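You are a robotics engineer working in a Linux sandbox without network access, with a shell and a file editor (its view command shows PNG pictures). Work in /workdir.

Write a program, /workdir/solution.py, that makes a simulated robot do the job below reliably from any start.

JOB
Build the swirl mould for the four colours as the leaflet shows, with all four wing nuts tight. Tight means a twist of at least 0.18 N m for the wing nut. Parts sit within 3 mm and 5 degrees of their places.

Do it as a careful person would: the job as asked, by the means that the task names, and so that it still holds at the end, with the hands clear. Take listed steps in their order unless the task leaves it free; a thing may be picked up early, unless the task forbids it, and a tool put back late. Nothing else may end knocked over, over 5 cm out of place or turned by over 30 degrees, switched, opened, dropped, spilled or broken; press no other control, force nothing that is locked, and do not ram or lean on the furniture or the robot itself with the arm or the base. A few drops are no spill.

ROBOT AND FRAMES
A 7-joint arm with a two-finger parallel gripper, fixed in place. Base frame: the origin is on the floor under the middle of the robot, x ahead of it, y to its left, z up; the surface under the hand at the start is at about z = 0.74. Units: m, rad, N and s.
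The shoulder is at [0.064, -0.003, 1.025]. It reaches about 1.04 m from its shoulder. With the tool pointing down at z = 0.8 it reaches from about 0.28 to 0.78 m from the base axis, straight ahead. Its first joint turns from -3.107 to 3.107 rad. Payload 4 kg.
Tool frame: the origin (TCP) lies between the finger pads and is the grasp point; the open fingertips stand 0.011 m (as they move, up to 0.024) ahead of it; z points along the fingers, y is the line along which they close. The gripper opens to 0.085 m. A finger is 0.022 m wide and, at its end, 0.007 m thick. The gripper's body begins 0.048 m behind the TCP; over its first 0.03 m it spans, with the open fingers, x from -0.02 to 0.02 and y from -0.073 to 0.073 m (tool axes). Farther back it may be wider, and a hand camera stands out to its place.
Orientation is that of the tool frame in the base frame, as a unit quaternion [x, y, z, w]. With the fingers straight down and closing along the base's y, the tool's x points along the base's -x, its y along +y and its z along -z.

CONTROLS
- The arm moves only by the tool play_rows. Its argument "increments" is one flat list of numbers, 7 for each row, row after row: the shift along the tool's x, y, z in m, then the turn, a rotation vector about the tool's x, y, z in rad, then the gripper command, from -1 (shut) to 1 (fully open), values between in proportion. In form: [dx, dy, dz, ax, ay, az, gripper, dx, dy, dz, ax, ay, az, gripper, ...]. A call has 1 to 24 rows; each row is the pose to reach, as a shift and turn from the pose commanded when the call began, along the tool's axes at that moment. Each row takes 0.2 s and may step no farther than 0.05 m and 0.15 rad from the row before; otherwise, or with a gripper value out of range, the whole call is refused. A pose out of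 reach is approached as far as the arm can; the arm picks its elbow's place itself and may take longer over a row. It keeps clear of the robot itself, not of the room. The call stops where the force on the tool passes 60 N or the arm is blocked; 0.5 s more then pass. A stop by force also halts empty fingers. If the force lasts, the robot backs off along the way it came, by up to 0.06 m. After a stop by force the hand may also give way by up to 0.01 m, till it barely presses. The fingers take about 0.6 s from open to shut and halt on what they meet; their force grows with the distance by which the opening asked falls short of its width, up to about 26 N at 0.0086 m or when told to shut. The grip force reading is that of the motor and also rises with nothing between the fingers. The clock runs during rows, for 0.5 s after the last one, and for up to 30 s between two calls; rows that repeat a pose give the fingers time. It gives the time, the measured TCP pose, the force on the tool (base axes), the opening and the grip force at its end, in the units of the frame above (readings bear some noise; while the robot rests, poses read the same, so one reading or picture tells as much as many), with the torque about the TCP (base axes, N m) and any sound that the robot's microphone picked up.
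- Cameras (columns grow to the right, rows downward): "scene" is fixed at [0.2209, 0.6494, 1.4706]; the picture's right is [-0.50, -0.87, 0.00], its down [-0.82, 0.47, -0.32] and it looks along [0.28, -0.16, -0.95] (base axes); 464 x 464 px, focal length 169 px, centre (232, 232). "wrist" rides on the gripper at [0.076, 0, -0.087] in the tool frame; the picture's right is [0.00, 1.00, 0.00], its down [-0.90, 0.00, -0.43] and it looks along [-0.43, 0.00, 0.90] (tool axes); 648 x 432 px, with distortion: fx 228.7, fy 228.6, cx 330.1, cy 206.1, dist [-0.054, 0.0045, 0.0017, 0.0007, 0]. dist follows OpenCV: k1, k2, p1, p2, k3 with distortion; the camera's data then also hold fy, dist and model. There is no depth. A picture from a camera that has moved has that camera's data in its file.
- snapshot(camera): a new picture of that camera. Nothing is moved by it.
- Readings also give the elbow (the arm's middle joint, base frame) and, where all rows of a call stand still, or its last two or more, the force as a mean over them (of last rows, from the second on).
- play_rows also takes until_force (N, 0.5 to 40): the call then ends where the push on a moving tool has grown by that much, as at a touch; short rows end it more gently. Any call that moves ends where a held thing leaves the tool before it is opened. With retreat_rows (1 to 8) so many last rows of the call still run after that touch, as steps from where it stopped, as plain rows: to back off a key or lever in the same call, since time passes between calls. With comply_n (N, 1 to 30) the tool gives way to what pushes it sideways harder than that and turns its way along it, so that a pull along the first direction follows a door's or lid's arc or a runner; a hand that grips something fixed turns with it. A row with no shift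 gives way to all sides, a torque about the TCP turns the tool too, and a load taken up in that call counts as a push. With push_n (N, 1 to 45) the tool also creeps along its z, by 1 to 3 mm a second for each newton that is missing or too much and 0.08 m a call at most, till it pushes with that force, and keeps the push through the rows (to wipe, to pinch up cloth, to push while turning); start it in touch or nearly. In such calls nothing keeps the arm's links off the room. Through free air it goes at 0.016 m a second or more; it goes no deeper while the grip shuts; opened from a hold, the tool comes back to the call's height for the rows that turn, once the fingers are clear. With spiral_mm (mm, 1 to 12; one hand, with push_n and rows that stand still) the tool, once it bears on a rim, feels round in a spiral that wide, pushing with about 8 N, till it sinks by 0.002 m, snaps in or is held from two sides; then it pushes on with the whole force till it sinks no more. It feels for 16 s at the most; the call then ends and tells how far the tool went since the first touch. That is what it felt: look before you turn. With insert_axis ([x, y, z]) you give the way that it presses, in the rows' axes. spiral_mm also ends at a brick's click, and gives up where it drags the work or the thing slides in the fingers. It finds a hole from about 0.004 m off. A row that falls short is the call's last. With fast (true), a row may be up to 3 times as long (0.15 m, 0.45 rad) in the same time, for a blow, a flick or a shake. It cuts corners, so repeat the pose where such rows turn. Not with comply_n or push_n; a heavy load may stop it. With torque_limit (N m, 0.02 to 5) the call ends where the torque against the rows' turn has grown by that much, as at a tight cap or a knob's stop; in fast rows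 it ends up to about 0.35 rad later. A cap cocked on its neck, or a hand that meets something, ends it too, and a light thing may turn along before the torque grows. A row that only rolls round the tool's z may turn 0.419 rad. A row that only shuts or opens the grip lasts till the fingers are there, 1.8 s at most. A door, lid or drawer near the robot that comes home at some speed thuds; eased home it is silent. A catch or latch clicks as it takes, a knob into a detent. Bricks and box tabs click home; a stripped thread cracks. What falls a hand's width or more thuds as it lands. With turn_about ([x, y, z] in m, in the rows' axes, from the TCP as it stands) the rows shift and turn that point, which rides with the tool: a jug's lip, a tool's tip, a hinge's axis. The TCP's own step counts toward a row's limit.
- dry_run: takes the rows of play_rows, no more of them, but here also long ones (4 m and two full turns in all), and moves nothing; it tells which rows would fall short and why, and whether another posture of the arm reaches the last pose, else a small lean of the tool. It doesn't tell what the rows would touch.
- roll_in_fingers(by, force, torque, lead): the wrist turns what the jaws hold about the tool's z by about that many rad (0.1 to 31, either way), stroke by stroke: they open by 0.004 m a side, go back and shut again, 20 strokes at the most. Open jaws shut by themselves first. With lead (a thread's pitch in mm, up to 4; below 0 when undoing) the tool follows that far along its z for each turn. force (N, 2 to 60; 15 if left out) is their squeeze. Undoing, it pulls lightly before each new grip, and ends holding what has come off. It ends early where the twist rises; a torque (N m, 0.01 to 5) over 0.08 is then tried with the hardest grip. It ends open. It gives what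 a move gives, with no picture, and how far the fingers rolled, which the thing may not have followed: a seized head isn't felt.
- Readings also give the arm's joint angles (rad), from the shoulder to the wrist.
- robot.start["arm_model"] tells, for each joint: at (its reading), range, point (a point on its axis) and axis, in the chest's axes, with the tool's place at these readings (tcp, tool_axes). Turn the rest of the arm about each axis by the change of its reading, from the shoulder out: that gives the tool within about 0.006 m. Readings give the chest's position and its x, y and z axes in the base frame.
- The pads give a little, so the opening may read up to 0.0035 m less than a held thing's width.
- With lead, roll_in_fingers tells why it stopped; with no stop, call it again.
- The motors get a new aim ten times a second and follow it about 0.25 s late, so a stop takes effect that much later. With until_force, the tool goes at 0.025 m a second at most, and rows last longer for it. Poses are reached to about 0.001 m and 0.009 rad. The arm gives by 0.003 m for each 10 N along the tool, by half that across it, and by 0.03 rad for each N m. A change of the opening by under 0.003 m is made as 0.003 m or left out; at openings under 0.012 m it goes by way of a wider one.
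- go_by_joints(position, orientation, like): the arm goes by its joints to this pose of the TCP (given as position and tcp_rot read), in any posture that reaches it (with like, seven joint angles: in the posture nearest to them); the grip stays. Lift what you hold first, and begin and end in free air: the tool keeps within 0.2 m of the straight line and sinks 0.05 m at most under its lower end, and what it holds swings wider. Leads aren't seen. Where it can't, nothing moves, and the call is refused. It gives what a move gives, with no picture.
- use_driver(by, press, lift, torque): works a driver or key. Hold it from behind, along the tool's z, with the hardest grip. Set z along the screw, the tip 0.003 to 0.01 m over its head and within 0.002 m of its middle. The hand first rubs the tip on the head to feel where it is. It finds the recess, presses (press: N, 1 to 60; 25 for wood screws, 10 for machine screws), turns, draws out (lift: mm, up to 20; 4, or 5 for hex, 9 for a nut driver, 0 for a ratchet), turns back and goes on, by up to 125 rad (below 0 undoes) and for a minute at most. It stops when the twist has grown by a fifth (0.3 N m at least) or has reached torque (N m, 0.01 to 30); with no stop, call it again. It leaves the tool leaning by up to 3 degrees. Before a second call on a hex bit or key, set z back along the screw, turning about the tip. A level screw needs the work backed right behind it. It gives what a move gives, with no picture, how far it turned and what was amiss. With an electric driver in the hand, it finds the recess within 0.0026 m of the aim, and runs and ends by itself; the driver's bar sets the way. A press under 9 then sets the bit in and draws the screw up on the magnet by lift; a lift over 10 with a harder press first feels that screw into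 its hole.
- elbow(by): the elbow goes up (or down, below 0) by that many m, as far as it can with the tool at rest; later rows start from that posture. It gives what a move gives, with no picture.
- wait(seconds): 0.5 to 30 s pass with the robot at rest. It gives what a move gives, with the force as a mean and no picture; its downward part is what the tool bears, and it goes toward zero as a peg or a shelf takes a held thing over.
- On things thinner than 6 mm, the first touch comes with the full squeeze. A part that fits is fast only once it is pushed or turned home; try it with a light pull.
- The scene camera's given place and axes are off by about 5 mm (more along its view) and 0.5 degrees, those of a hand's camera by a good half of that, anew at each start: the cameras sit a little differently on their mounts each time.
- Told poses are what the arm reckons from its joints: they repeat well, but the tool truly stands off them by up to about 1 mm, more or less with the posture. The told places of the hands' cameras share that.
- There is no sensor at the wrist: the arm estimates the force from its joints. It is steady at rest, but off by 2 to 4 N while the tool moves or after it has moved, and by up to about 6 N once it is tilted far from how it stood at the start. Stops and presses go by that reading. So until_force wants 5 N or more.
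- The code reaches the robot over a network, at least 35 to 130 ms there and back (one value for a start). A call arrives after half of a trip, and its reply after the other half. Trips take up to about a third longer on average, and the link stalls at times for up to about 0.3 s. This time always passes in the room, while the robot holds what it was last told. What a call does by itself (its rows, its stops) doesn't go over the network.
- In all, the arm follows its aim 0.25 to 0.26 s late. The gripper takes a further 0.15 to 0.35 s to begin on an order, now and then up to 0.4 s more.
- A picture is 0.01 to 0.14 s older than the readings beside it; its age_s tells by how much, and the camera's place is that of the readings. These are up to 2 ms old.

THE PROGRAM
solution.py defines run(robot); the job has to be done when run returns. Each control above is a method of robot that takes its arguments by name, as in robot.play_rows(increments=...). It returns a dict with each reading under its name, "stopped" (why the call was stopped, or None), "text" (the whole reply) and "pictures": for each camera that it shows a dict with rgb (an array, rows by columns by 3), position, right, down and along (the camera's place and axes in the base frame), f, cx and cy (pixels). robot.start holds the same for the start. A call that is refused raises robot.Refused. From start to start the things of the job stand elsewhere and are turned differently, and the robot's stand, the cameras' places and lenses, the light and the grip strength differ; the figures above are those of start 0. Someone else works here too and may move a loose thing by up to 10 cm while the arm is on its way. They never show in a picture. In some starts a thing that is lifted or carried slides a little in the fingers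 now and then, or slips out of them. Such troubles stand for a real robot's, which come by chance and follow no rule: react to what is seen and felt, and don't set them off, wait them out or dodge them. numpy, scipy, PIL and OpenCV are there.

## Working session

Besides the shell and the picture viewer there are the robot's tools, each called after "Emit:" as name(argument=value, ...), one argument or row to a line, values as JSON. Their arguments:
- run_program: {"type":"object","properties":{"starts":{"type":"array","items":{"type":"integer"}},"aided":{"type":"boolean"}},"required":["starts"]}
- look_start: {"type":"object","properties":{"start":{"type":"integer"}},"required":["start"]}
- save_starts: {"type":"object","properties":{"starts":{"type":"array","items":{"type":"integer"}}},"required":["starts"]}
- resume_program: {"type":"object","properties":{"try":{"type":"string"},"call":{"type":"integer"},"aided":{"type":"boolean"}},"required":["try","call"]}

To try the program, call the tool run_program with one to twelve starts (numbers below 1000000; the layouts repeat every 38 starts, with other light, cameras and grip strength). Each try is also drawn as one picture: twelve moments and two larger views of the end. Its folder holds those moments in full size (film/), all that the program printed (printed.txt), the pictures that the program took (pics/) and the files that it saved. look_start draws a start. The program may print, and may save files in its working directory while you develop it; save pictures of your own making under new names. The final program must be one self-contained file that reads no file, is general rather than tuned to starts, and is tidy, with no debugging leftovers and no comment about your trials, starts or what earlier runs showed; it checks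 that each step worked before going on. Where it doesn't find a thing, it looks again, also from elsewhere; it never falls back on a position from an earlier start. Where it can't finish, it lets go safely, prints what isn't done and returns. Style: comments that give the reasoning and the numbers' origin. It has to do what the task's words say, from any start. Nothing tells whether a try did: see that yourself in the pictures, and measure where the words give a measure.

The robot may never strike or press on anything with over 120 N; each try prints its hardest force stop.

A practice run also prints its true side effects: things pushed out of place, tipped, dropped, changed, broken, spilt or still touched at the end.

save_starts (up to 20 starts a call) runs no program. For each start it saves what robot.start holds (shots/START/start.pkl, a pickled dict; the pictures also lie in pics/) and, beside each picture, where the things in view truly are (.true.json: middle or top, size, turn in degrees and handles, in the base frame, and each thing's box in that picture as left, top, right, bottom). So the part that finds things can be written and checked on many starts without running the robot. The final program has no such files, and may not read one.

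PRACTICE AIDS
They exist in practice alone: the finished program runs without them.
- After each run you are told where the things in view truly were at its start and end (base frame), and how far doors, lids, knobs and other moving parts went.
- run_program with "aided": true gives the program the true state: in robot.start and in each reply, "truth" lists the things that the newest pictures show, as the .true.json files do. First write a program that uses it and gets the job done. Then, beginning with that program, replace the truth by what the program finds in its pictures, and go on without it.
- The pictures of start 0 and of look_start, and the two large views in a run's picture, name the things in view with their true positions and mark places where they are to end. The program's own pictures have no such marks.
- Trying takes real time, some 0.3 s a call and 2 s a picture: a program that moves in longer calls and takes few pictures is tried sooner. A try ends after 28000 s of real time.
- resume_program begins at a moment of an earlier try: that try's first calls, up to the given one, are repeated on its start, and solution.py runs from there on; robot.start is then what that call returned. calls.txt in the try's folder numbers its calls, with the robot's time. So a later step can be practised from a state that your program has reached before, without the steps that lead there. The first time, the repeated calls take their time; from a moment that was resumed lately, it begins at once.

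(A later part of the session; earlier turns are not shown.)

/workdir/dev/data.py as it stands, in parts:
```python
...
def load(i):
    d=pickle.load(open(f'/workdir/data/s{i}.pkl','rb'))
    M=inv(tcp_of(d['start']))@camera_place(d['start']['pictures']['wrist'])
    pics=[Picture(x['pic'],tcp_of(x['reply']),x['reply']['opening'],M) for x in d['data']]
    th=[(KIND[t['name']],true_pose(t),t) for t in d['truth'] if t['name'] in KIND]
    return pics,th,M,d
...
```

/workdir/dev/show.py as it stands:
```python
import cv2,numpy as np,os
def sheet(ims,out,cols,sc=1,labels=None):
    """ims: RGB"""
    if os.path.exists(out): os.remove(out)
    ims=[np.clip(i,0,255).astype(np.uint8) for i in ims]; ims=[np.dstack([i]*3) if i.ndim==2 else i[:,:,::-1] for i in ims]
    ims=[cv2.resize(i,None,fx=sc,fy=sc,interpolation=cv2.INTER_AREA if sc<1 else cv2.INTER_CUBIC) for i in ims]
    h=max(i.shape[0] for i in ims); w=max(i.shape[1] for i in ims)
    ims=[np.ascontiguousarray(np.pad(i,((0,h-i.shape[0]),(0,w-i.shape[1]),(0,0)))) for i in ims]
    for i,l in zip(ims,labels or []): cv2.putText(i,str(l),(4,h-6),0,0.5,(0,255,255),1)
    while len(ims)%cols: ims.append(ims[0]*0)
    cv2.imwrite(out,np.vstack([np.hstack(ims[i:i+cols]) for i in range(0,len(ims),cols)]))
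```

Emit:
run_program(
  starts=[131,132,133,134,135,136,137],
)

```text
start 131: the program ran to its end; ended at 2029 s after 1013 calls; force stops 0; side effects: none; picture: runs/036_start131/film.png
truly, at the start (base frame, m): mould base middle [0.551, 0.303, 0.796], turned -179.0 degrees; brass pin middle [0.258, 0.337, 0.798], turned -48.0 degrees; brass pin middle [0.302, 0.377, 0.798], turned -48.0 degrees; long mould wall middle [0.23, 0.57, 0.783], turned -133.0 degrees; long mould wall middle [0.26, 0.506, 0.783], turned 42.0 degrees; slotted mould end middle [0.247, 0.408, 0.783], turned 42.0 degrees; slotted mould end middle [0.359, 0.508, 0.783], turned 42.0 degrees; divider middle [0.748, 0.024, 0.796], turned 45.0 degrees; divider middle [0.775, -0.003, 0.796], turned -135.0 degrees; divider middle [0.802, -0.03, 0.796], turned 45.0 degrees; spacer comb middle [0.395, 0.46, 0.762], turned 42.0 degrees; clamp bar middle [0.711, 0.16, 0.76], turned -45.0 degrees; clamp bar middle [0.757, 0.114, 0.76], turned -45.0 degrees; wing nut middle [0.504, 0.066, 0.747], turned 151.0 degrees; wing nut middle [0.704, 0.036, 0.755], turned 18.0 degrees; wing nut middle [0.592, -0.047, 0.747], turned -111.0 degrees
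truly, at the end (base frame, m): mould base middle [0.525, 0.284, 0.796], turned -179.0 degrees; brass pin middle [0.524, 0.336, 0.798], turned -48.0 degrees; brass pin middle [0.526, 0.232, 0.798], turned -48.0 degrees; long mould wall middle [0.524, 0.336, 0.795], turned -179.0 degrees; long mould wall middle [0.526, 0.232, 0.795], turned 1.0 degrees; slotted mould end middle [0.635, 0.287, 0.795], turned 91.0 degrees; slotted mould end middle [0.415, 0.283, 0.795], turned -89.0 degrees; divider middle [0.526, 0.263, 0.808], turned 1.0 degrees; divider middle [0.525, 0.306, 0.808], turned 1.0 degrees; divider middle [0.526, 0.285, 0.808], turned -179.0 degrees; spacer comb middle [0.525, 0.284, 0.828], turned -89.0 degrees; clamp bar middle [0.651, 0.287, 0.834], turned 1.0 degrees; clamp bar middle [0.4, 0.281, 0.834], turned 1.0 degrees; wing nut middle [0.65, 0.338, 0.848], turned 5.0 degrees; wing nut middle [0.4, 0.23, 0.848], turned -21.0 degrees; wing nut middle [0.398, 0.334, 0.848], turned 9.0 degrees
Setback: the arm did not get where it should (stopped in row 11: the held thing left the tool; the commanded pose is now the measured one).
Setback: the arm did not get where it should (stopped in row 4: the held thing left the tool; the commanded pose is now the measured one).
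Setback: the arm did not get where it should (stopped in row 9: the held thing left the tool; the commanded pose is now the measured one).
The mould is built and its four nuts are tight.

start 132: the program ran to its end; ended at 1503 s after 770 calls; force stops 0; side effects: none; picture: runs/036_start132/film.png
truly, at the start (base frame, m): mould base middle [0.503, 0.384, 0.796], turned -49.0 degrees; brass pin middle [0.213, 0.397, 0.798], turned -45.0 degrees; brass pin middle [0.255, 0.439, 0.798], turned -45.0 degrees; long mould wall middle [0.16, 0.612, 0.783], turned 45.0 degrees; long mould wall middle [0.205, 0.593, 0.783], turned -138.0 degrees; slotted mould end middle [0.199, 0.467, 0.783], turned 45.0 degrees; slotted mould end middle [0.305, 0.573, 0.783], turned 45.0 degrees; divider middle [0.677, 0.095, 0.796], turned 45.0 degrees; divider middle [0.704, 0.068, 0.796], turned -135.0 degrees; divider middle [0.731, 0.041, 0.796], turned 45.0 degrees; spacer comb middle [0.344, 0.527, 0.762], turned 45.0 degrees; clamp bar middle [0.641, 0.23, 0.76], turned -45.0 degrees; clamp bar middle [0.687, 0.184, 0.76], turned -45.0 degrees; wing nut middle [0.565, 0.002, 0.755], turned 108.0 degrees; wing nut middle [0.602, 0.1, 0.758], turned -50.0 degrees; wing nut middle [0.388, 0.185, 0.747], turned 80.0 degrees
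truly, at the end (base frame, m): mould base middle [0.503, 0.383, 0.796], turned -49.0 degrees; brass pin middle [0.542, 0.417, 0.798], turned -35.0 degrees; brass pin middle [0.464, 0.349, 0.798], turned 45.0 degrees; long mould wall middle [0.464, 0.349, 0.795], turned -49.0 degrees; long mould wall middle [0.542, 0.418, 0.795], turned 131.0 degrees; slotted mould end middle [0.432, 0.468, 0.795], turned -139.0 degrees; slotted mould end middle [0.574, 0.3, 0.795], turned 41.0 degrees; divider middle [0.519, 0.397, 0.808], turned 130.0 degrees; divider middle [0.502, 0.384, 0.808], turned -49.0 degrees; divider middle [0.487, 0.37, 0.808], turned 130.0 degrees; spacer comb middle [0.503, 0.383, 0.828], turned 41.0 degrees; clamp bar middle [0.421, 0.479, 0.834], turned 131.0 degrees; clamp bar middle [0.585, 0.288, 0.834], turned -49.0 degrees; wing nut middle [0.624, 0.322, 0.848], turned 162.0 degrees; wing nut middle [0.546, 0.254, 0.848], turned 143.0 degrees; divider board middle [0.658, 0.114, 0.753], turned -45.0 degrees
The mould is built and its four nuts are tight.

start 133: the program ran to its end; ended at 1657 s after 851 calls; force stops 0; side effects: none; picture: runs/036_start133/film.png
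truly, at the start (base frame, m): mould base middle [0.54, 0.312, 0.796], turned 48.0 degrees; brass pin middle [0.313, 0.309, 0.798], turned -39.0 degrees; brass pin middle [0.35, 0.356, 0.798], turned -39.0 degrees; long mould wall middle [0.213, 0.64, 0.775], turned 42.0 degrees; long mould wall middle [0.286, 0.477, 0.783], turned 51.0 degrees; slotted mould end middle [0.291, 0.377, 0.783], turned 51.0 degrees; slotted mould end middle [0.384, 0.495, 0.783], turned 51.0 degrees; divider middle [0.748, 0.024, 0.796], turned 45.0 degrees; divider middle [0.775, -0.003, 0.796], turned -135.0 degrees; divider middle [0.802, -0.03, 0.796], turned 45.0 degrees; spacer comb middle [0.393, 0.175, 0.754], turned 161.0 degrees; clamp bar middle [0.711, 0.16, 0.76], turned -45.0 degrees; clamp bar middle [0.757, 0.114, 0.76], turned -45.0 degrees; wing nut middle [0.575, -0.032, 0.748], turned -48.0 degrees; wing nut middle [0.672, 0.029, 0.758], turned -50.0 degrees; wing nut middle [0.567, 0.158, 0.747], turned 9.0 degrees
truly, at the end (base frame, m): mould base middle [0.517, 0.302, 0.796], turned 39.0 degrees; brass pin middle [0.484, 0.343, 0.798], turned -179.0 degrees; brass pin middle [0.55, 0.262, 0.798], turned 85.0 degrees; long mould wall middle [0.484, 0.343, 0.795], turned -141.0 degrees; long mould wall middle [0.55, 0.262, 0.795], turned 39.0 degrees; slotted mould end middle [0.432, 0.233, 0.795], turned -51.0 degrees; slotted mould end middle [0.604, 0.371, 0.795], turned 129.0 degrees; divider middle [0.505, 0.318, 0.808], turned -141.0 degrees; divider middle [0.532, 0.286, 0.808], turned -141.0 degrees; divider middle [0.518, 0.302, 0.808], turned 39.0 degrees; spacer comb middle [0.518, 0.303, 0.828], turned 129.0 degrees; clamp bar middle [0.42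, 0.223, 0.834], turned -141.0 degrees; clamp bar middle [0.615, 0.381, 0.834], turned -141.0 degrees; wing nut middle [0.453, 0.183, 0.848], turned 120.0 degrees; wing nut middle [0.387, 0.263, 0.848], turned 5.0 degrees; wing nut middle [0.648, 0.342, 0.848], turned 163.0 degrees
Setback: no nut is found that can be taken.
The mould is built and its four nuts are tight.

start 134: the program ran to its end; ended at 1633 s after 825 calls; force stops 0; side effects: none; picture: runs/036_start134/film.png
truly, at the start (base frame, m): mould base middle [0.474, 0.36, 0.796], turned 137.0 degrees; long mould wall middle [0.186, 0.723, 0.775], turned 25.0 degrees; long mould wall middle [0.153, 0.538, 0.783], turned -133.0 degrees; slotted mould end middle [0.129, 0.453, 0.783], turned 37.0 degrees; slotted mould end middle [0.249, 0.542, 0.783], turned 37.0 degrees; divider middle [0.646, 0.065, 0.796], turned 47.0 degrees; divider middle [0.674, 0.039, 0.796], turned -133.0 degrees; divider middle [0.702, 0.013, 0.796], turned 47.0 degrees; spacer comb middle [0.308, 0.283, 0.754], turned -90.0 degrees; clamp bar middle [0.605, 0.199, 0.76], turned -43.0 degrees; clamp bar middle [0.652, 0.155, 0.76], turned -43.0 degrees; wing nut middle [0.546, -0.073, 0.747], turned 158.0 degrees; wing nut middle [0.57, 0.067, 0.758], turned -48.0 degrees; wing nut middle [0.467, 0.161, 0.747], turned -45.0 degrees; wing nut middle [0.404, 0.152, 0.747], turned 76.0 degrees; divider board middle [0.626, 0.083, 0.753], turned -43.0 degrees
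truly, at the end (base frame, m): mould base middle [0.473, 0.359, 0.796], turned 136.0 degrees; brass pin middle [0.509, 0.397, 0.798], turned 67.0 degrees; brass pin middle [0.437, 0.322, 0.798], turned -7.0 degrees; long mould wall middle [0.438, 0.322, 0.795], turned -44.0 degrees; long mould wall middle [0.51, 0.397, 0.795], turned 136.0 degrees; slotted mould end middle [0.554, 0.284, 0.795], turned 46.0 degrees; divider middle [0.488, 0.374, 0.808], turned 136.0 degrees; divider middle [0.474, 0.36, 0.808], turned -44.0 degrees; divider middle [0.46, 0.345, 0.808], turned 136.0 degrees; spacer comb middle [0.474, 0.36, 0.828], turned -134.0 degrees; clamp bar middle [0.565, 0.273, 0.834], turned -43.0 degrees; clamp bar middle [0.383, 0.446, 0.834], turned -44.0 degrees; wing nut middle [0.529, 0.235, 0.848], turned 154.0 degrees; wing nut middle [0.6, 0.31, 0.848], turned 144.0 degrees; divider board middle [0.626, 0.083, 0.753], turned -43.0 degrees; swirl mould leaflet middle [0.691, 0.543, 0.873], turned -47.0 degrees
The mould is built and its four nuts are tight.

start 135: the program ran to its end; ended at 1786 s after 874 calls; force stops 0; side effects: none; picture: runs/036_start135/film.png
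truly, at the start (base frame, m): mould base middle [0.419, 0.373, 0.796], turned -49.0 degrees; brass pin middle [0.162, 0.394, 0.798], turned -44.0 degrees; brass pin middle [0.203, 0.437, 0.798], turned -44.0 degrees; long mould wall middle [0.102, 0.698, 0.775], turned 50.0 degrees; long mould wall middle [0.167, 0.552, 0.783], turned 40.0 degrees; slotted mould end middle [0.146, 0.464, 0.783], turned 46.0 degrees; slotted mould end middle [0.25, 0.572, 0.783], turned 46.0 degrees; divider middle [0.607, 0.095, 0.796], turned 45.0 degrees; divider middle [0.634, 0.068, 0.796], turned -135.0 degrees; divider middle [0.66, 0.041, 0.796], turned 45.0 degrees; spacer comb middle [0.29, 0.527, 0.762], turned 46.0 degrees; clamp bar middle [0.57, 0.231, 0.76], turned -45.0 degrees; clamp bar middle [0.616, 0.185, 0.76], turned -45.0 degrees; wing nut middle [0.288, 0.307, 0.747], turned 53.0 degrees; wing nut middle [0.553, 0.125, 0.755], turned -27.0 degrees; wing nut middle [0.38, 0.189, 0.747], turned 30.0 degrees
truly, at the end (base frame, m): mould base middle [0.396, 0.382, 0.799], turned -51.0 degrees; brass pin middle [0.436, 0.414, 0.801], turned -108.0 degrees; brass pin middle [0.356, 0.349, 0.801], turned -96.0 degrees; long mould wall middle [0.436, 0.415, 0.798], turned 129.0 degrees; long mould wall middle [0.356, 0.35, 0.798], turned -51.0 degrees; slotted mould end middle [0.326, 0.467, 0.8], turned -141.0 degrees; slotted mould end middle [0.465, 0.297, 0.796], turned 39.0 degrees; divider middle [0.412, 0.394, 0.811], turned 129.0 degrees; divider middle [0.396, 0.381, 0.811], turned -51.0 degrees; divider middle [0.38, 0.367, 0.811], turned 129.0 degrees; spacer comb middle [0.397, 0.382, 0.831], turned 39.0 degrees; clamp bar middle [0.476, 0.284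, 0.834], turned -51.0 degrees; clamp bar middle [0.317, 0.479, 0.839], turned -51.0 degrees; wing nut middle [0.358, 0.512, 0.854], turned 3.0 degrees; wing nut middle [0.436, 0.251, 0.849], turned 177.0 degrees; wing nut middle [0.277, 0.446, 0.854], turned 141.0 degrees
Setback: the nut slipped out of the fingers.
Setback: the nut has moved in the fingers.
The mould is built and its four nuts are tight.

start 136: the program ran to its end; ended at 1536 s after 782 calls; force stops 0; side effects: none; picture: runs/036_start136/film.png
truly, at the start (base frame, m): mould base middle [0.411, 0.362, 0.796], turned 70.0 degrees; brass pin middle [0.115, 0.388, 0.798], turned -47.0 degrees; brass pin middle [0.159, 0.429, 0.798], turned -47.0 degrees; long mould wall middle [0.1, 0.629, 0.783], turned 40.0 degrees; long mould wall middle [0.114, 0.558, 0.783], turned 43.0 degrees; slotted mould end middle [0.104, 0.459, 0.783], turned 43.0 degrees; slotted mould end middle [0.214, 0.561, 0.783], turned 43.0 degrees; divider middle [0.607, 0.095, 0.796], turned 45.0 degrees; divider middle [0.634, 0.068, 0.796], turned -135.0 degrees; divider middle [0.66, 0.041, 0.796], turned 45.0 degrees; spacer comb middle [0.29, 0.543, 0.762], turned -156.0 degrees; clamp bar middle [0.57, 0.23, 0.76], turned -45.0 degrees; clamp bar middle [0.616, 0.184, 0.76], turned -45.0 degrees; wing nut middle [0.413, 0.088, 0.755], turned -87.0 degrees; wing nut middle [0.327, 0.167, 0.747], turned 140.0 degrees; wing nut middle [0.263, 0.235, 0.747], turned -87.0 degrees
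truly, at the end (base frame, m): mould base middle [0.412, 0.362, 0.796], turned 70.0 degrees; brass pin middle [0.461, 0.345, 0.798], turned 89.0 degrees; brass pin middle [0.363, 0.38, 0.798], turned -112.0 degrees; long mould wall middle [0.363, 0.38, 0.795], turned -110.0 degrees; long mould wall middle [0.461, 0.345, 0.795], turned 70.0 degrees; slotted mould end middle [0.375, 0.259, 0.795], turned -20.0 degrees; slotted mould end middle [0.449, 0.466, 0.795], turned 160.0 degrees; divider middle [0.392, 0.37, 0.808], turned -110.0 degrees; divider middle [0.412, 0.363, 0.808], turned 70.0 degrees; divider middle [0.432, 0.356, 0.808], turned -110.0 degrees; spacer comb middle [0.412, 0.363, 0.828], turned -20.0 degrees; clamp bar middle [0.454, 0.481, 0.834], turned 70.0 degrees; clamp bar middle [0.37, 0.244, 0.834], turned -110.0 degrees; wing nut middle [0.418, 0.226, 0.848], turned 153.0 degrees; wing nut middle [0.405, 0.498, 0.848], turned -159.0 degrees; wing nut middle [0.32, 0.261, 0.848], turned 120.0 degrees
The mould is built and its four nuts are tight.

start 137: the program ran to its end; ended at 1606 s after 779 calls; force stops 0; side effects: none; picture: runs/036_start137/film.png
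truly, at the start (base frame, m): mould base middle [0.563, 0.328, 0.796], turned -46.0 degrees; brass pin middle [0.263, 0.327, 0.798], turned -49.0 degrees; brass pin middle [0.309, 0.366, 0.798], turned -49.0 degrees; long mould wall middle [0.225, 0.546, 0.783], turned 41.0 degrees; long mould wall middle [0.268, 0.497, 0.783], turned 41.0 degrees; slotted mould end middle [0.254, 0.398, 0.783], turned 41.0 degrees; slotted mould end middle [0.367, 0.497, 0.783], turned 41.0 degrees; divider middle [0.734, 0.021, 0.796], turned 42.0 degrees; divider middle [0.76, -0.008, 0.796], turned -138.0 degrees; divider middle [0.785, -0.036, 0.796], turned 42.0 degrees; spacer comb middle [0.42, 0.249, 0.754], turned -123.0 degrees; clamp bar middle [0.706, 0.158, 0.76], turned -48.0 degrees; clamp bar middle [0.749, 0.11, 0.76], turned -48.0 degrees; wing nut middle [0.33, 0.244, 0.747], turned -89.0 degrees; wing nut middle [0.682, 0.038, 0.755], turned -7.0 degrees; wing nut middle [0.531, 0.129, 0.747], turned 141.0 degrees
truly, at the end (base frame, m): mould base middle [0.562, 0.326, 0.796], turned -47.0 degrees; brass pin middle [0.6, 0.361, 0.798], turned 65.0 degrees; long mould wall middle [0.6, 0.361, 0.795], turned 133.0 degrees; long mould wall middle [0.524, 0.29, 0.795], turned -47.0 degrees; slotted mould end middle [0.488, 0.407, 0.795], turned -137.0 degrees; slotted mould end middle [0.637, 0.245, 0.795], turned 43.0 degrees; divider middle [0.548, 0.312, 0.808], turned 133.0 degrees; divider middle [0.563, 0.326, 0.808], turned -47.0 degrees; divider middle [0.578, 0.34, 0.808], turned 133.0 degrees; spacer comb middle [0.563, 0.326, 0.828], turned -137.0 degrees; clamp bar middle [0.647, 0.234, 0.834], turned -47.0 degrees; clamp bar middle [0.477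, 0.419, 0.834], turned -47.0 degrees; wing nut middle [0.514, 0.454, 0.848], turned 36.0 degrees; wing nut middle [0.686, 0.269, 0.848], turned 18.0 degrees; wing nut middle [0.61, 0.198, 0.848], turned 160.0 degrees; divider board middle [0.716, 0.041, 0.753], turned -48.0 degrees
The mould is built and its four nuts are tight.
```

View /workdir/runs/036_start135/film.png

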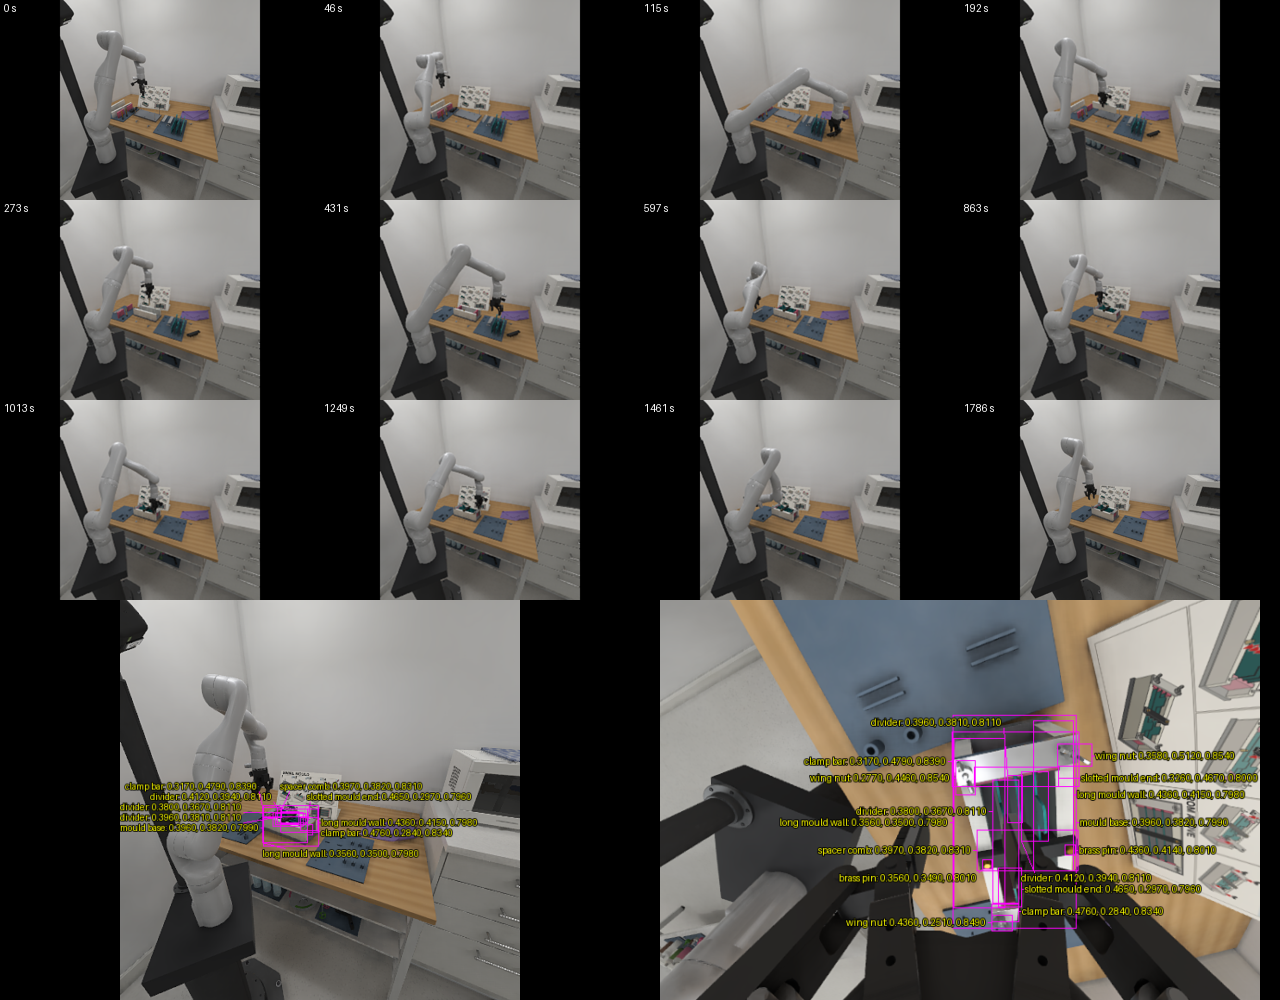

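```bash
cd /workdir; ls runs/036_start135 runs/036_start135/film; ls runs/036_start135/pics | wc -l; ls runs/036_start135/pics | tail -8; cat runs/036_start135/printed.txt; cat src/60_mould.py
```

```text
runs/036_start135:
calls.txt
film
film.png
pics
printed.txt
solution.py

runs/036_start135/film:
00_0s.png
01_46s.png
02_115s.png
03_192s.png
04_273s.png
05_431s.png
06_597s.png
07_863s.png
08_1013s.png
09_1249s.png
10_1461s.png
11_1786s.png
434
866_wrist.json
866_wrist.png
868_wrist.json
868_wrist.png
871_wrist.json
871_wrist.png
934_wrist.json
934_wrist.png
Setback: the nut slipped out of the fingers.
Setback: the nut has moved in the fingers.
The mould is built and its four nuts are tight.
# ---------------------------------------------------------------------------
# The mould: where each part belongs, in the base's frame.
# ---------------------------------------------------------------------------

RIM = PLATE + WALL_HEIGHT  # the top of walls, ends and dividers
PIN_FOOT = 8


def seat_at(x, y, z, yaw):
    return pose(np.array([x, y, z]) * MM, (0, 0, yaw * DEG))


# The leaflet's steps. The +y side of walls and ends, with the grooves, looks inwards. The outer
# dividers have their tabs at one end and the middle one at the other.
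SEATS = {
    WALL: [seat_at(0, -ROW_Y, PLATE, 0), seat_at(0, ROW_Y, PLATE, 180)],
    PIN: [seat_at(0, y, PIN_FOOT, 0) for y in (-ROW_Y, ROW_Y)],
    END: [seat_at(END_X, 0, PLATE, 90), seat_at(-END_X, 0, PLATE, -90)],
    DIVIDER: [seat_at(0, -PITCH, PLATE, 0), seat_at(0, 0, PLATE, 180), seat_at(0, PITCH, PLATE, 0)],
    COMB: [seat_at(0, 0, RIM - 17, 90)],
    BAR: [seat_at(x, 0, RIM, 90) for x in (-STUD_X, STUD_X)],
    NUT: [seat_at(x, y, RIM + 8, 0) for x, y in STUDS],
}
# How far above its seat a part first meets what it has to slide over or into.
ENTRY = {WALL: (STUD_TOP - PLATE) * MM, PIN: (RIM - PIN_FOOT) * MM, END: WALL_HEIGHT * MM, DIVIDER: WALL_HEIGHT * MM,
         COMB: (PIN_FOOT + 100 - RIM) * MM, BAR: (STUD_TOP - RIM) * MM, NUT: (STUD_TOP - RIM - 8) * MM}
THREAD = 6 * MM  # a nut slides on till it is this far above the bar
HOVER = 7 * MM  # above the entry, while the part is lined up
# The parts that guide another one in, and how far from its middle they do so.
GUIDES = {PIN: (WALL, 0), END: (WALL, 46 * MM), DIVIDER: (END, 108 * MM), COMB: (PIN, ROW_Y * MM)}
SCREW_REACH = 0.689  # a nut is looked at and turned with the tool straight down, which reaches this far


def open_seats(world, shape):
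    return [seat for seat in SEATS[shape] if not any(thing.seat is seat for thing in world.built())]


def lined_up(world, shape, seat):
    """A seat in the robot's frame, shifted and turned by the play that its guides have taken up."""
    T = world.base.pose @ seat
    if shape not in GUIDES:
        return T
    kind, half = GUIDES[shape]
    offsets = []
    for side in (-1, 1):
        point = carry(T, (side * half, 0, RIM * MM - seat[2, 3]))
        guide = min(world.built(kind), key=lambda thing: np.linalg.norm(thing.pose[:2, 3] - point[:2]))
        drawn = nearest_like(kind, world.base.pose @ guide.seat, guide.pose)
        offsets.append((carry(guide.pose @ inv(drawn), point) - point) @ T[:3, :3])
    (x0, y0, _), (x1, y1, _) = offsets
    return T @ shift((x0 + x1) / 2, (y0 + y1) / 2) @ turn_z((y1 - y0) / (2 * half) if half else 0)


def due(world):
    """The kind of part that the leaflet asks for next, or None."""
    return next((shape for shape in SEATS if open_seats(world, shape)), None)


def best_fitting(world, thing, holds, seat):
    """The cheapest move of a part into a seat, or None. A nut is left where its thread begins, at any turn."""
    shape, T = thing.shape, world.base.pose @ seat
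    goals = [T @ pose(THREAD * UP, spin * DEG * UP) for spin in range(0, 180, 20)] if shape is NUT else [T]
    return best_move(shape, holds, goals, ENTRY[shape] + HOVER - (goals[0] - T)[2, 3], world.obstacles(thing))


def pairing(world, shape):
    """Loose parts matched with open seats so that the last one too can be put in; the easiest pair first."""
    things, seats = world.loose(shape), open_seats(world, shape)
    costs = np.full((len(things), len(seats)), 99.0)
    for i, thing in enumerate(things):
        holds = holds_for(shape, thing.pose, world.obstacles(thing))
        for j, seat in enumerate(seats):
            move = best_fitting(world, thing, holds, seat)
            costs[i, j] = move.cost if move else costs[i, j]
    return [(things[i], seats[j]) for i, j in sorted(zip(*linear_sum_assignment(costs)), key=lambda pair: costs[pair])]


def lying_on(world, thing):
    """The loose parts that would be lifted along with this one."""
    return world.touched_by(np.vstack([placed(thing.boxes, shift(z=rise)) for rise in spaced(3 * MM, PULL_OUT, 0.01)]), thing)


def blocking(world, thing):
    """The loose parts near this one without which there would be more holds on it, the worst first."""
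    def holds(*without):
        return len(holds_for(thing.shape, thing.pose, world.obstacles(thing, *without)))

    near = [other for other in world.loose(*SEATS) if other is not thing and clearance(other.boxes, thing.boxes, 0.1) < 0.06]
    return sorted((other for other in near if holds(other) > holds()), key=holds, reverse=True)


def lying_on_mould(world):
    return world.touched_by(placed(box((-145, 145), (-66, 66), (PLATE, 130)), world.base.pose), None)


def site(path):
    """The room that the base sweeps on a path, and that the finished mould takes at its end."""
    return np.vstack([placed(BASE.boxes[:1], T) for T in path] + [placed(box((-145, 145), (-66, 66), (0, 120)), path[-1])])


def crowded(world, thing):
    """Whether a small part lies in the mould's way, or so near that its walls would keep the hand from it."""
    def ease(*more):
        holds = holds_for(thing.shape, thing.pose, np.vstack([world.obstacles(thing), *more]))
        return min((hold.grasp.cost + hold.take.cost for hold in holds), default=np.inf)

    room = clearance(thing.boxes, world.keep_out, 0.1)
    return room < (CROWDED if abs(thing.pose[2, 2]) < 0.7 else 0.01) or room < 0.1 and ease(world.keep_out) > ease() + 0.6


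def stud_reach(T):
    return np.hypot(*(carry(T, [(x * MM, y * MM, 0) for x, y in STUDS]) - SHOULDER)[:, :2].T).max()


def haul_path(world, movable):
    """Poses of the base for a short slide that brings all studs within reach, past all but the movable things."""
    start = world.base.pose
    # The mould is easy to hold while it is empty, so it is slid then, with room to spare for later nudges.
    if stud_reach(start) <= SCREW_REACH - (0 if world.built(PIN) else 6 * MM):
        return [start]
    boxes = np.vstack([world.boxes(*world.built(), *movable), world.clutter])
    least = min(4 * MM, clearance(placed(BASE.boxes, start), boxes) - 0.5 * MM)
    along, aside = (world.table[:3, axis] for axis in (0, 1))

    def slid(pull, side, turn):
        return moved(start @ turn_z(turn), side * aside - pull * along)

    def free(T):
        plate = placed(BASE.boxes, T)
        return clearance(plate, boxes, 0.01) > least and world.ground(corners(plate[:1]), 0.001) == TABLE

    options = itertools.product(np.arange(0, 0.25, 0.01), np.arange(-20, 21) * 4 * MM, np.arange(-30, 31) * 2 * DEG)
    for pull, side, turn in sorted(options, key=lambda option: np.hypot(np.hypot(*option[:2]), 0.1 * option[2])):
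        goal = slid(pull, side, turn)
        if stud_reach(goal) < SCREW_REACH - 0.018 and free(goal):  # the mould lags behind the hand by up to 12 mm
            for via in (slid(share * pull, side, turn) for share in (1, 0.5, 0)):
                path = rows_along([start, via, goal], 0.01)
                if all(free(T) for T in path):
                    return path
    raise Trouble("there is no room to bring the mould within reach")
```

```bash
cd /workdir/dev; cat > t_135.py <<'EOF'
from data import *
import glob,json
d='/workdir/runs/036_start135/pics/'
fs=sorted(glob.glob(d+'*_wrist.png'),key=lambda f:int(f.split('/')[-1].split('_')[0]))
for f in fs:
    j=json.load(open(f[:-3]+'json')); print(f.split('/')[-1][:3],np.round(j['position'],3),end=' | ')
EOF
OMP_NUM_THREADS=1 python t_135.py | fold -w 200 | tail -45
```

```text
000 [0.299 0.357 1.106] | 003 [0.318 0.408 1.136] | 006 [-0.028  0.418  1.136] | 008 [0.086 0.426 1.136] | 010 [0.235 0.389 1.136] | 013 [0.362 0.3   1.136] | 015 [0.45  0.173 1.136] | 019 [0.486 0.02
4 1.136] | 025 [ 0.667 -0.151  1.136] | 029 [0.679 0.074 1.137] | 032 [0.614 0.289 1.137] | 034 [0.474 0.467 1.137] | 037 [0.281 0.583 1.137] | 039 [0.118 0.621 1.136] | 042 [0.365 0.509 0.942] | 044 
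[0.322 0.596 0.942] | 047 [0.228 0.569 0.942] | 051 [0.342 0.582 0.937] | 060 [ 0.776 -0.056  0.904] | 068 [0.55  0.304 0.95 ] | 070 [0.639 0.262 0.95 ] | 073 [0.612 0.167 0.95 ] | 077 [0.644 0.305 0.
913] | 085 [0.178 0.664 0.882] | 093 [0.244 0.551 0.965] | 095 [0.183 0.628 0.964] | 097 [0.097 0.58  0.964] | 101 [0.226 0.6   0.956] | 109 [0.43  0.281 1.022] | 111 [0.43  0.282 1.007] | 115 [0.43  
0.282 0.992] | 117 [0.43  0.282 0.908] | 120 [0.429 0.282 0.968] | 124 [0.179 0.707 0.957] | 126 [0.108 0.775 0.956] | 128 [0.029 0.716 0.957] | 131 [0.132 0.734 0.96 ] | 137 [0.418 0.451 1.034] | 140
 [0.419 0.45  1.027] | 142 [0.418 0.45  1.011] | 144 [0.418 0.451 0.927] | 147 [0.425 0.442 0.986] | 151 [0.092 0.425 0.993] | 153 [0.182 0.468 0.993] | 155 [0.238 0.388 0.994] | 160 [0.089 0.374 1.00
8] | 167 [0.408 0.464 1.052] | 169 [0.407 0.465 1.036] | 171 [0.407 0.465 1.022] | 173 [0.407 0.465 0.948] | 176 [0.407 0.464 1.006] | 179 [0.136 0.472 0.994] | 181 [0.227 0.509 0.994] | 183 [0.28  0.
427 0.994] | 189 [0.127 0.43  1.008] | 195 [0.328 0.395 1.052] | 197 [0.328 0.397 1.037] | 200 [0.33  0.397 1.023] | 203 [0.33  0.397 0.948] | 206 [0.33  0.397 1.007] | 208 [0.182 0.608 0.964] | 210 [
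0.275 0.644 0.964] | 212 [0.326 0.561 0.964] | 216 [0.304 0.626 0.964] | 222 [0.549 0.341 1.006] | 224 [0.548 0.341 0.993] | 227 [0.548 0.341 0.977] | 229 [0.549 0.342 0.915] | 233 [0.548 0.34  0.974]
 | 236 [0.075 0.49  0.963] | 238 [0.16  0.539 0.965] | 240 [0.223 0.463 0.964] | 246 [0.075 0.39  0.948] | 255 [0.415 0.515 0.994] | 257 [0.412 0.515 0.986] | 260 [0.413 0.515 0.972] | 262 [0.413 0.51
5 0.91 ] | 265 [0.42  0.52  0.968] | 268 [0.633 0.023 0.99 ] | 271 [0.682 0.107 0.99 ] | 273 [0.607 0.171 0.99 ] | 276 [0.702 0.081 0.991] | 282 [0.453 0.48  1.034] | 285 [0.454 0.48  1.02 ] | 288 [0.
454 0.481 1.005] | 290 [0.454 0.481 0.943] | 293 [0.454 0.481 1.003] | 296 [ 0.656 -0.007  0.988] | 298 [0.71  0.077 0.991] | 300 [0.637 0.144 0.99 ] | 305 [ 0.646 -0.028  0.99 ] | 311 [0.514 0.379 1.
032] | 313 [0.514 0.379 1.019] | 316 [0.514 0.38  1.003] | 318 [0.514 0.38  0.942] | 322 [0.514 0.38  1.001] | 324 [0.67  0.117 0.99 ] | 326 [0.737 0.046 0.99 ] | 328 [ 0.679 -0.033  0.99 ] | 330 [0.7
57 0.028 0.99 ] | 337 [0.421 0.453 1.034] | 339 [0.42  0.454 1.019] | 342 [0.42  0.454 1.004] | 344 [0.42  0.454 0.942] | 347 [0.42  0.454 1.002] | 351 [ 0.706 -0.132  0.914] | 353 [ 0.774 -0.063  0.9
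14] | 355 [0.718 0.017 0.913] | 359 [ 0.775 -0.056  0.929] | 365 [0.475 0.423 0.984] | 367 [0.476 0.423 0.968] | 370 [0.476 0.422 0.951] | 372 [0.476 0.422 0.943] | 375 [0.476 0.422 1.002] | 377 [0.18
7 0.603 0.903] | 379 [0.117 0.671 0.903] | 382 [0.037 0.616 0.903] | 387 [0.166 0.65  0.919] | 396 [0.56  0.329 0.983] | 398 [0.557 0.329 0.973] | 401 [0.557 0.328 0.958] | 403 [0.557 0.328 0.943] | 4
07 [0.556 0.328 1.004] | 409 [0.605 0.26  0.91 ] | 411 [0.689 0.209 0.91 ] | 413 [0.653 0.118 0.91 ] | 416 [0.67  0.238 0.926] | 422 [0.393 0.519 0.984] | 424 [0.394 0.519 0.969] | 427 [0.394 0.519 0.
971] | 430 [0.393 0.517 0.955] | 432 [0.393 0.517 0.941] | 435 [0.393 0.517 1.001] | 437 [0.584 0.055 0.909] | 439 [0.627 0.144 0.909] | 441 [0.548 0.201 0.909] | 447 [ 0.488 -0.008  0.863] | 458 [0.3
27 0.527 1.001] | 460 [0.346 0.516 0.993] | 462 [0.345 0.513 0.993] | 464 [0.345 0.514 0.98 ] | 466 [0.344 0.515 0.98 ] | 469 [0.303 0.532 1.015] | 472 [0.425 0.559 1.014] | 537 [0.301 0.526 1.012] | 
540 [0.353 0.261 0.94 ] | 543 [0.445 0.229 0.941] | 545 [0.428 0.132 0.941] | 549 [0.444 0.079 0.878] | 560 [0.501 0.181 0.99 ] | 562 [0.499 0.181 0.976] | 564 [0.501 0.182 0.976] | 566 [0.501 0.182 0
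.961] | 568 [0.501 0.182 0.961] | 571 [0.53  0.134 0.98 ] | 575 [0.526 0.284 1.015] | 639 [0.392 0.276 1.011] | 643 [0.434 0.314 1.008] | 645 [0.527 0.282 1.009] | 647 [0.512 0.185 1.008] | 650 [0.356
 0.274 0.961] | 652 [0.334 0.37  0.961] | 654 [0.236 0.363 0.961] | 658 [0.37  0.246 0.896] | 669 [0.556 0.223 0.974] | 671 [0.558 0.226 0.962] | 673 [0.558 0.226 0.952] | 675 [0.558 0.226 0.963] | 67
7 [0.558 0.226 0.961] | 680 [0.558 0.225 0.946] | 682 [0.558 0.225 0.946] | 685 [0.57  0.167 0.954] | 689 [0.614 0.33  1.014] | 748 [0.492 0.371 1.012] | 750 [0.762 0.143 0.9  ] | 752 [0.832 0.074 0.9
  ] | 754 [ 0.777 -0.007  0.899] | 757 [0.798 0.114 0.924] | 765 [0.062 0.591 0.908] | 772 [0.021 0.556 0.909] | 774 [0.1   0.616 0.909] | 776 [0.17  0.546 0.909] | 780 [0.051 0.616 0.918] | 791 [0.3 
  0.331 0.971] | 793 [0.306 0.334 0.958] | 798 [0.302 0.334 1.038] | 805 [-0.029  0.418  1.066] | 808 [0.035 0.426 1.066] | 810 [0.16  0.354 1.066] | 812 [0.324 0.335 1.066] | 814 [0.426 0.219 1.065] 
| 817 [0.48  0.076 1.066] | 822 [ 0.68  -0.077  1.067] | 826 [0.667 0.149 1.066] | 829 [0.575 0.354 1.067] | 831 [0.29  0.274 1.066] | 833 [0.209 0.606 1.067] | 835 [0.118 0.622 1.067] | 838 [0.04  0.
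716 1.137] | 840 [0.145 0.711 1.137] | 842 [0.392 0.634 1.136] | 844 [0.596 0.475 1.137] | 846 [0.73  0.255 1.135] | 848 [ 0.777 -0.     1.134] | 850 [ 0.583 -0.052  1.085] | 853 [0.568 0.137 1.086] |
 855 [0.486 0.308 1.086] | 858 [0.348 0.439 1.086] | 860 [0.174 0.514 1.087] | 862 [-0.016  0.52   1.087] | 864 [0.216 0.492 1.01 ] | 866 [0.311 0.516 1.01 ] | 868 [0.351 0.426 1.009] | 871 [0.273 0.5
23 1.015] | 934 [0.244 0.514 1.014] | 
```

```bash
cd /workdir/dev; cat > t_135.py <<'EOF'
from data import *
import glob,json
d='/workdir/runs/036_start135/pics/'
ks=[396,407,435,466,469,472,537,639,748,791,793,798,864,871,934]
sheet([cv2.imread(d+f'{k:03d}_wrist.png')[:,:,::-1] for k in ks],'/tmp/a.png',3,0.9,ks)
EOF
OMP_NUM_THREADS=1 python t_135.py
```

```text
(no output)
```

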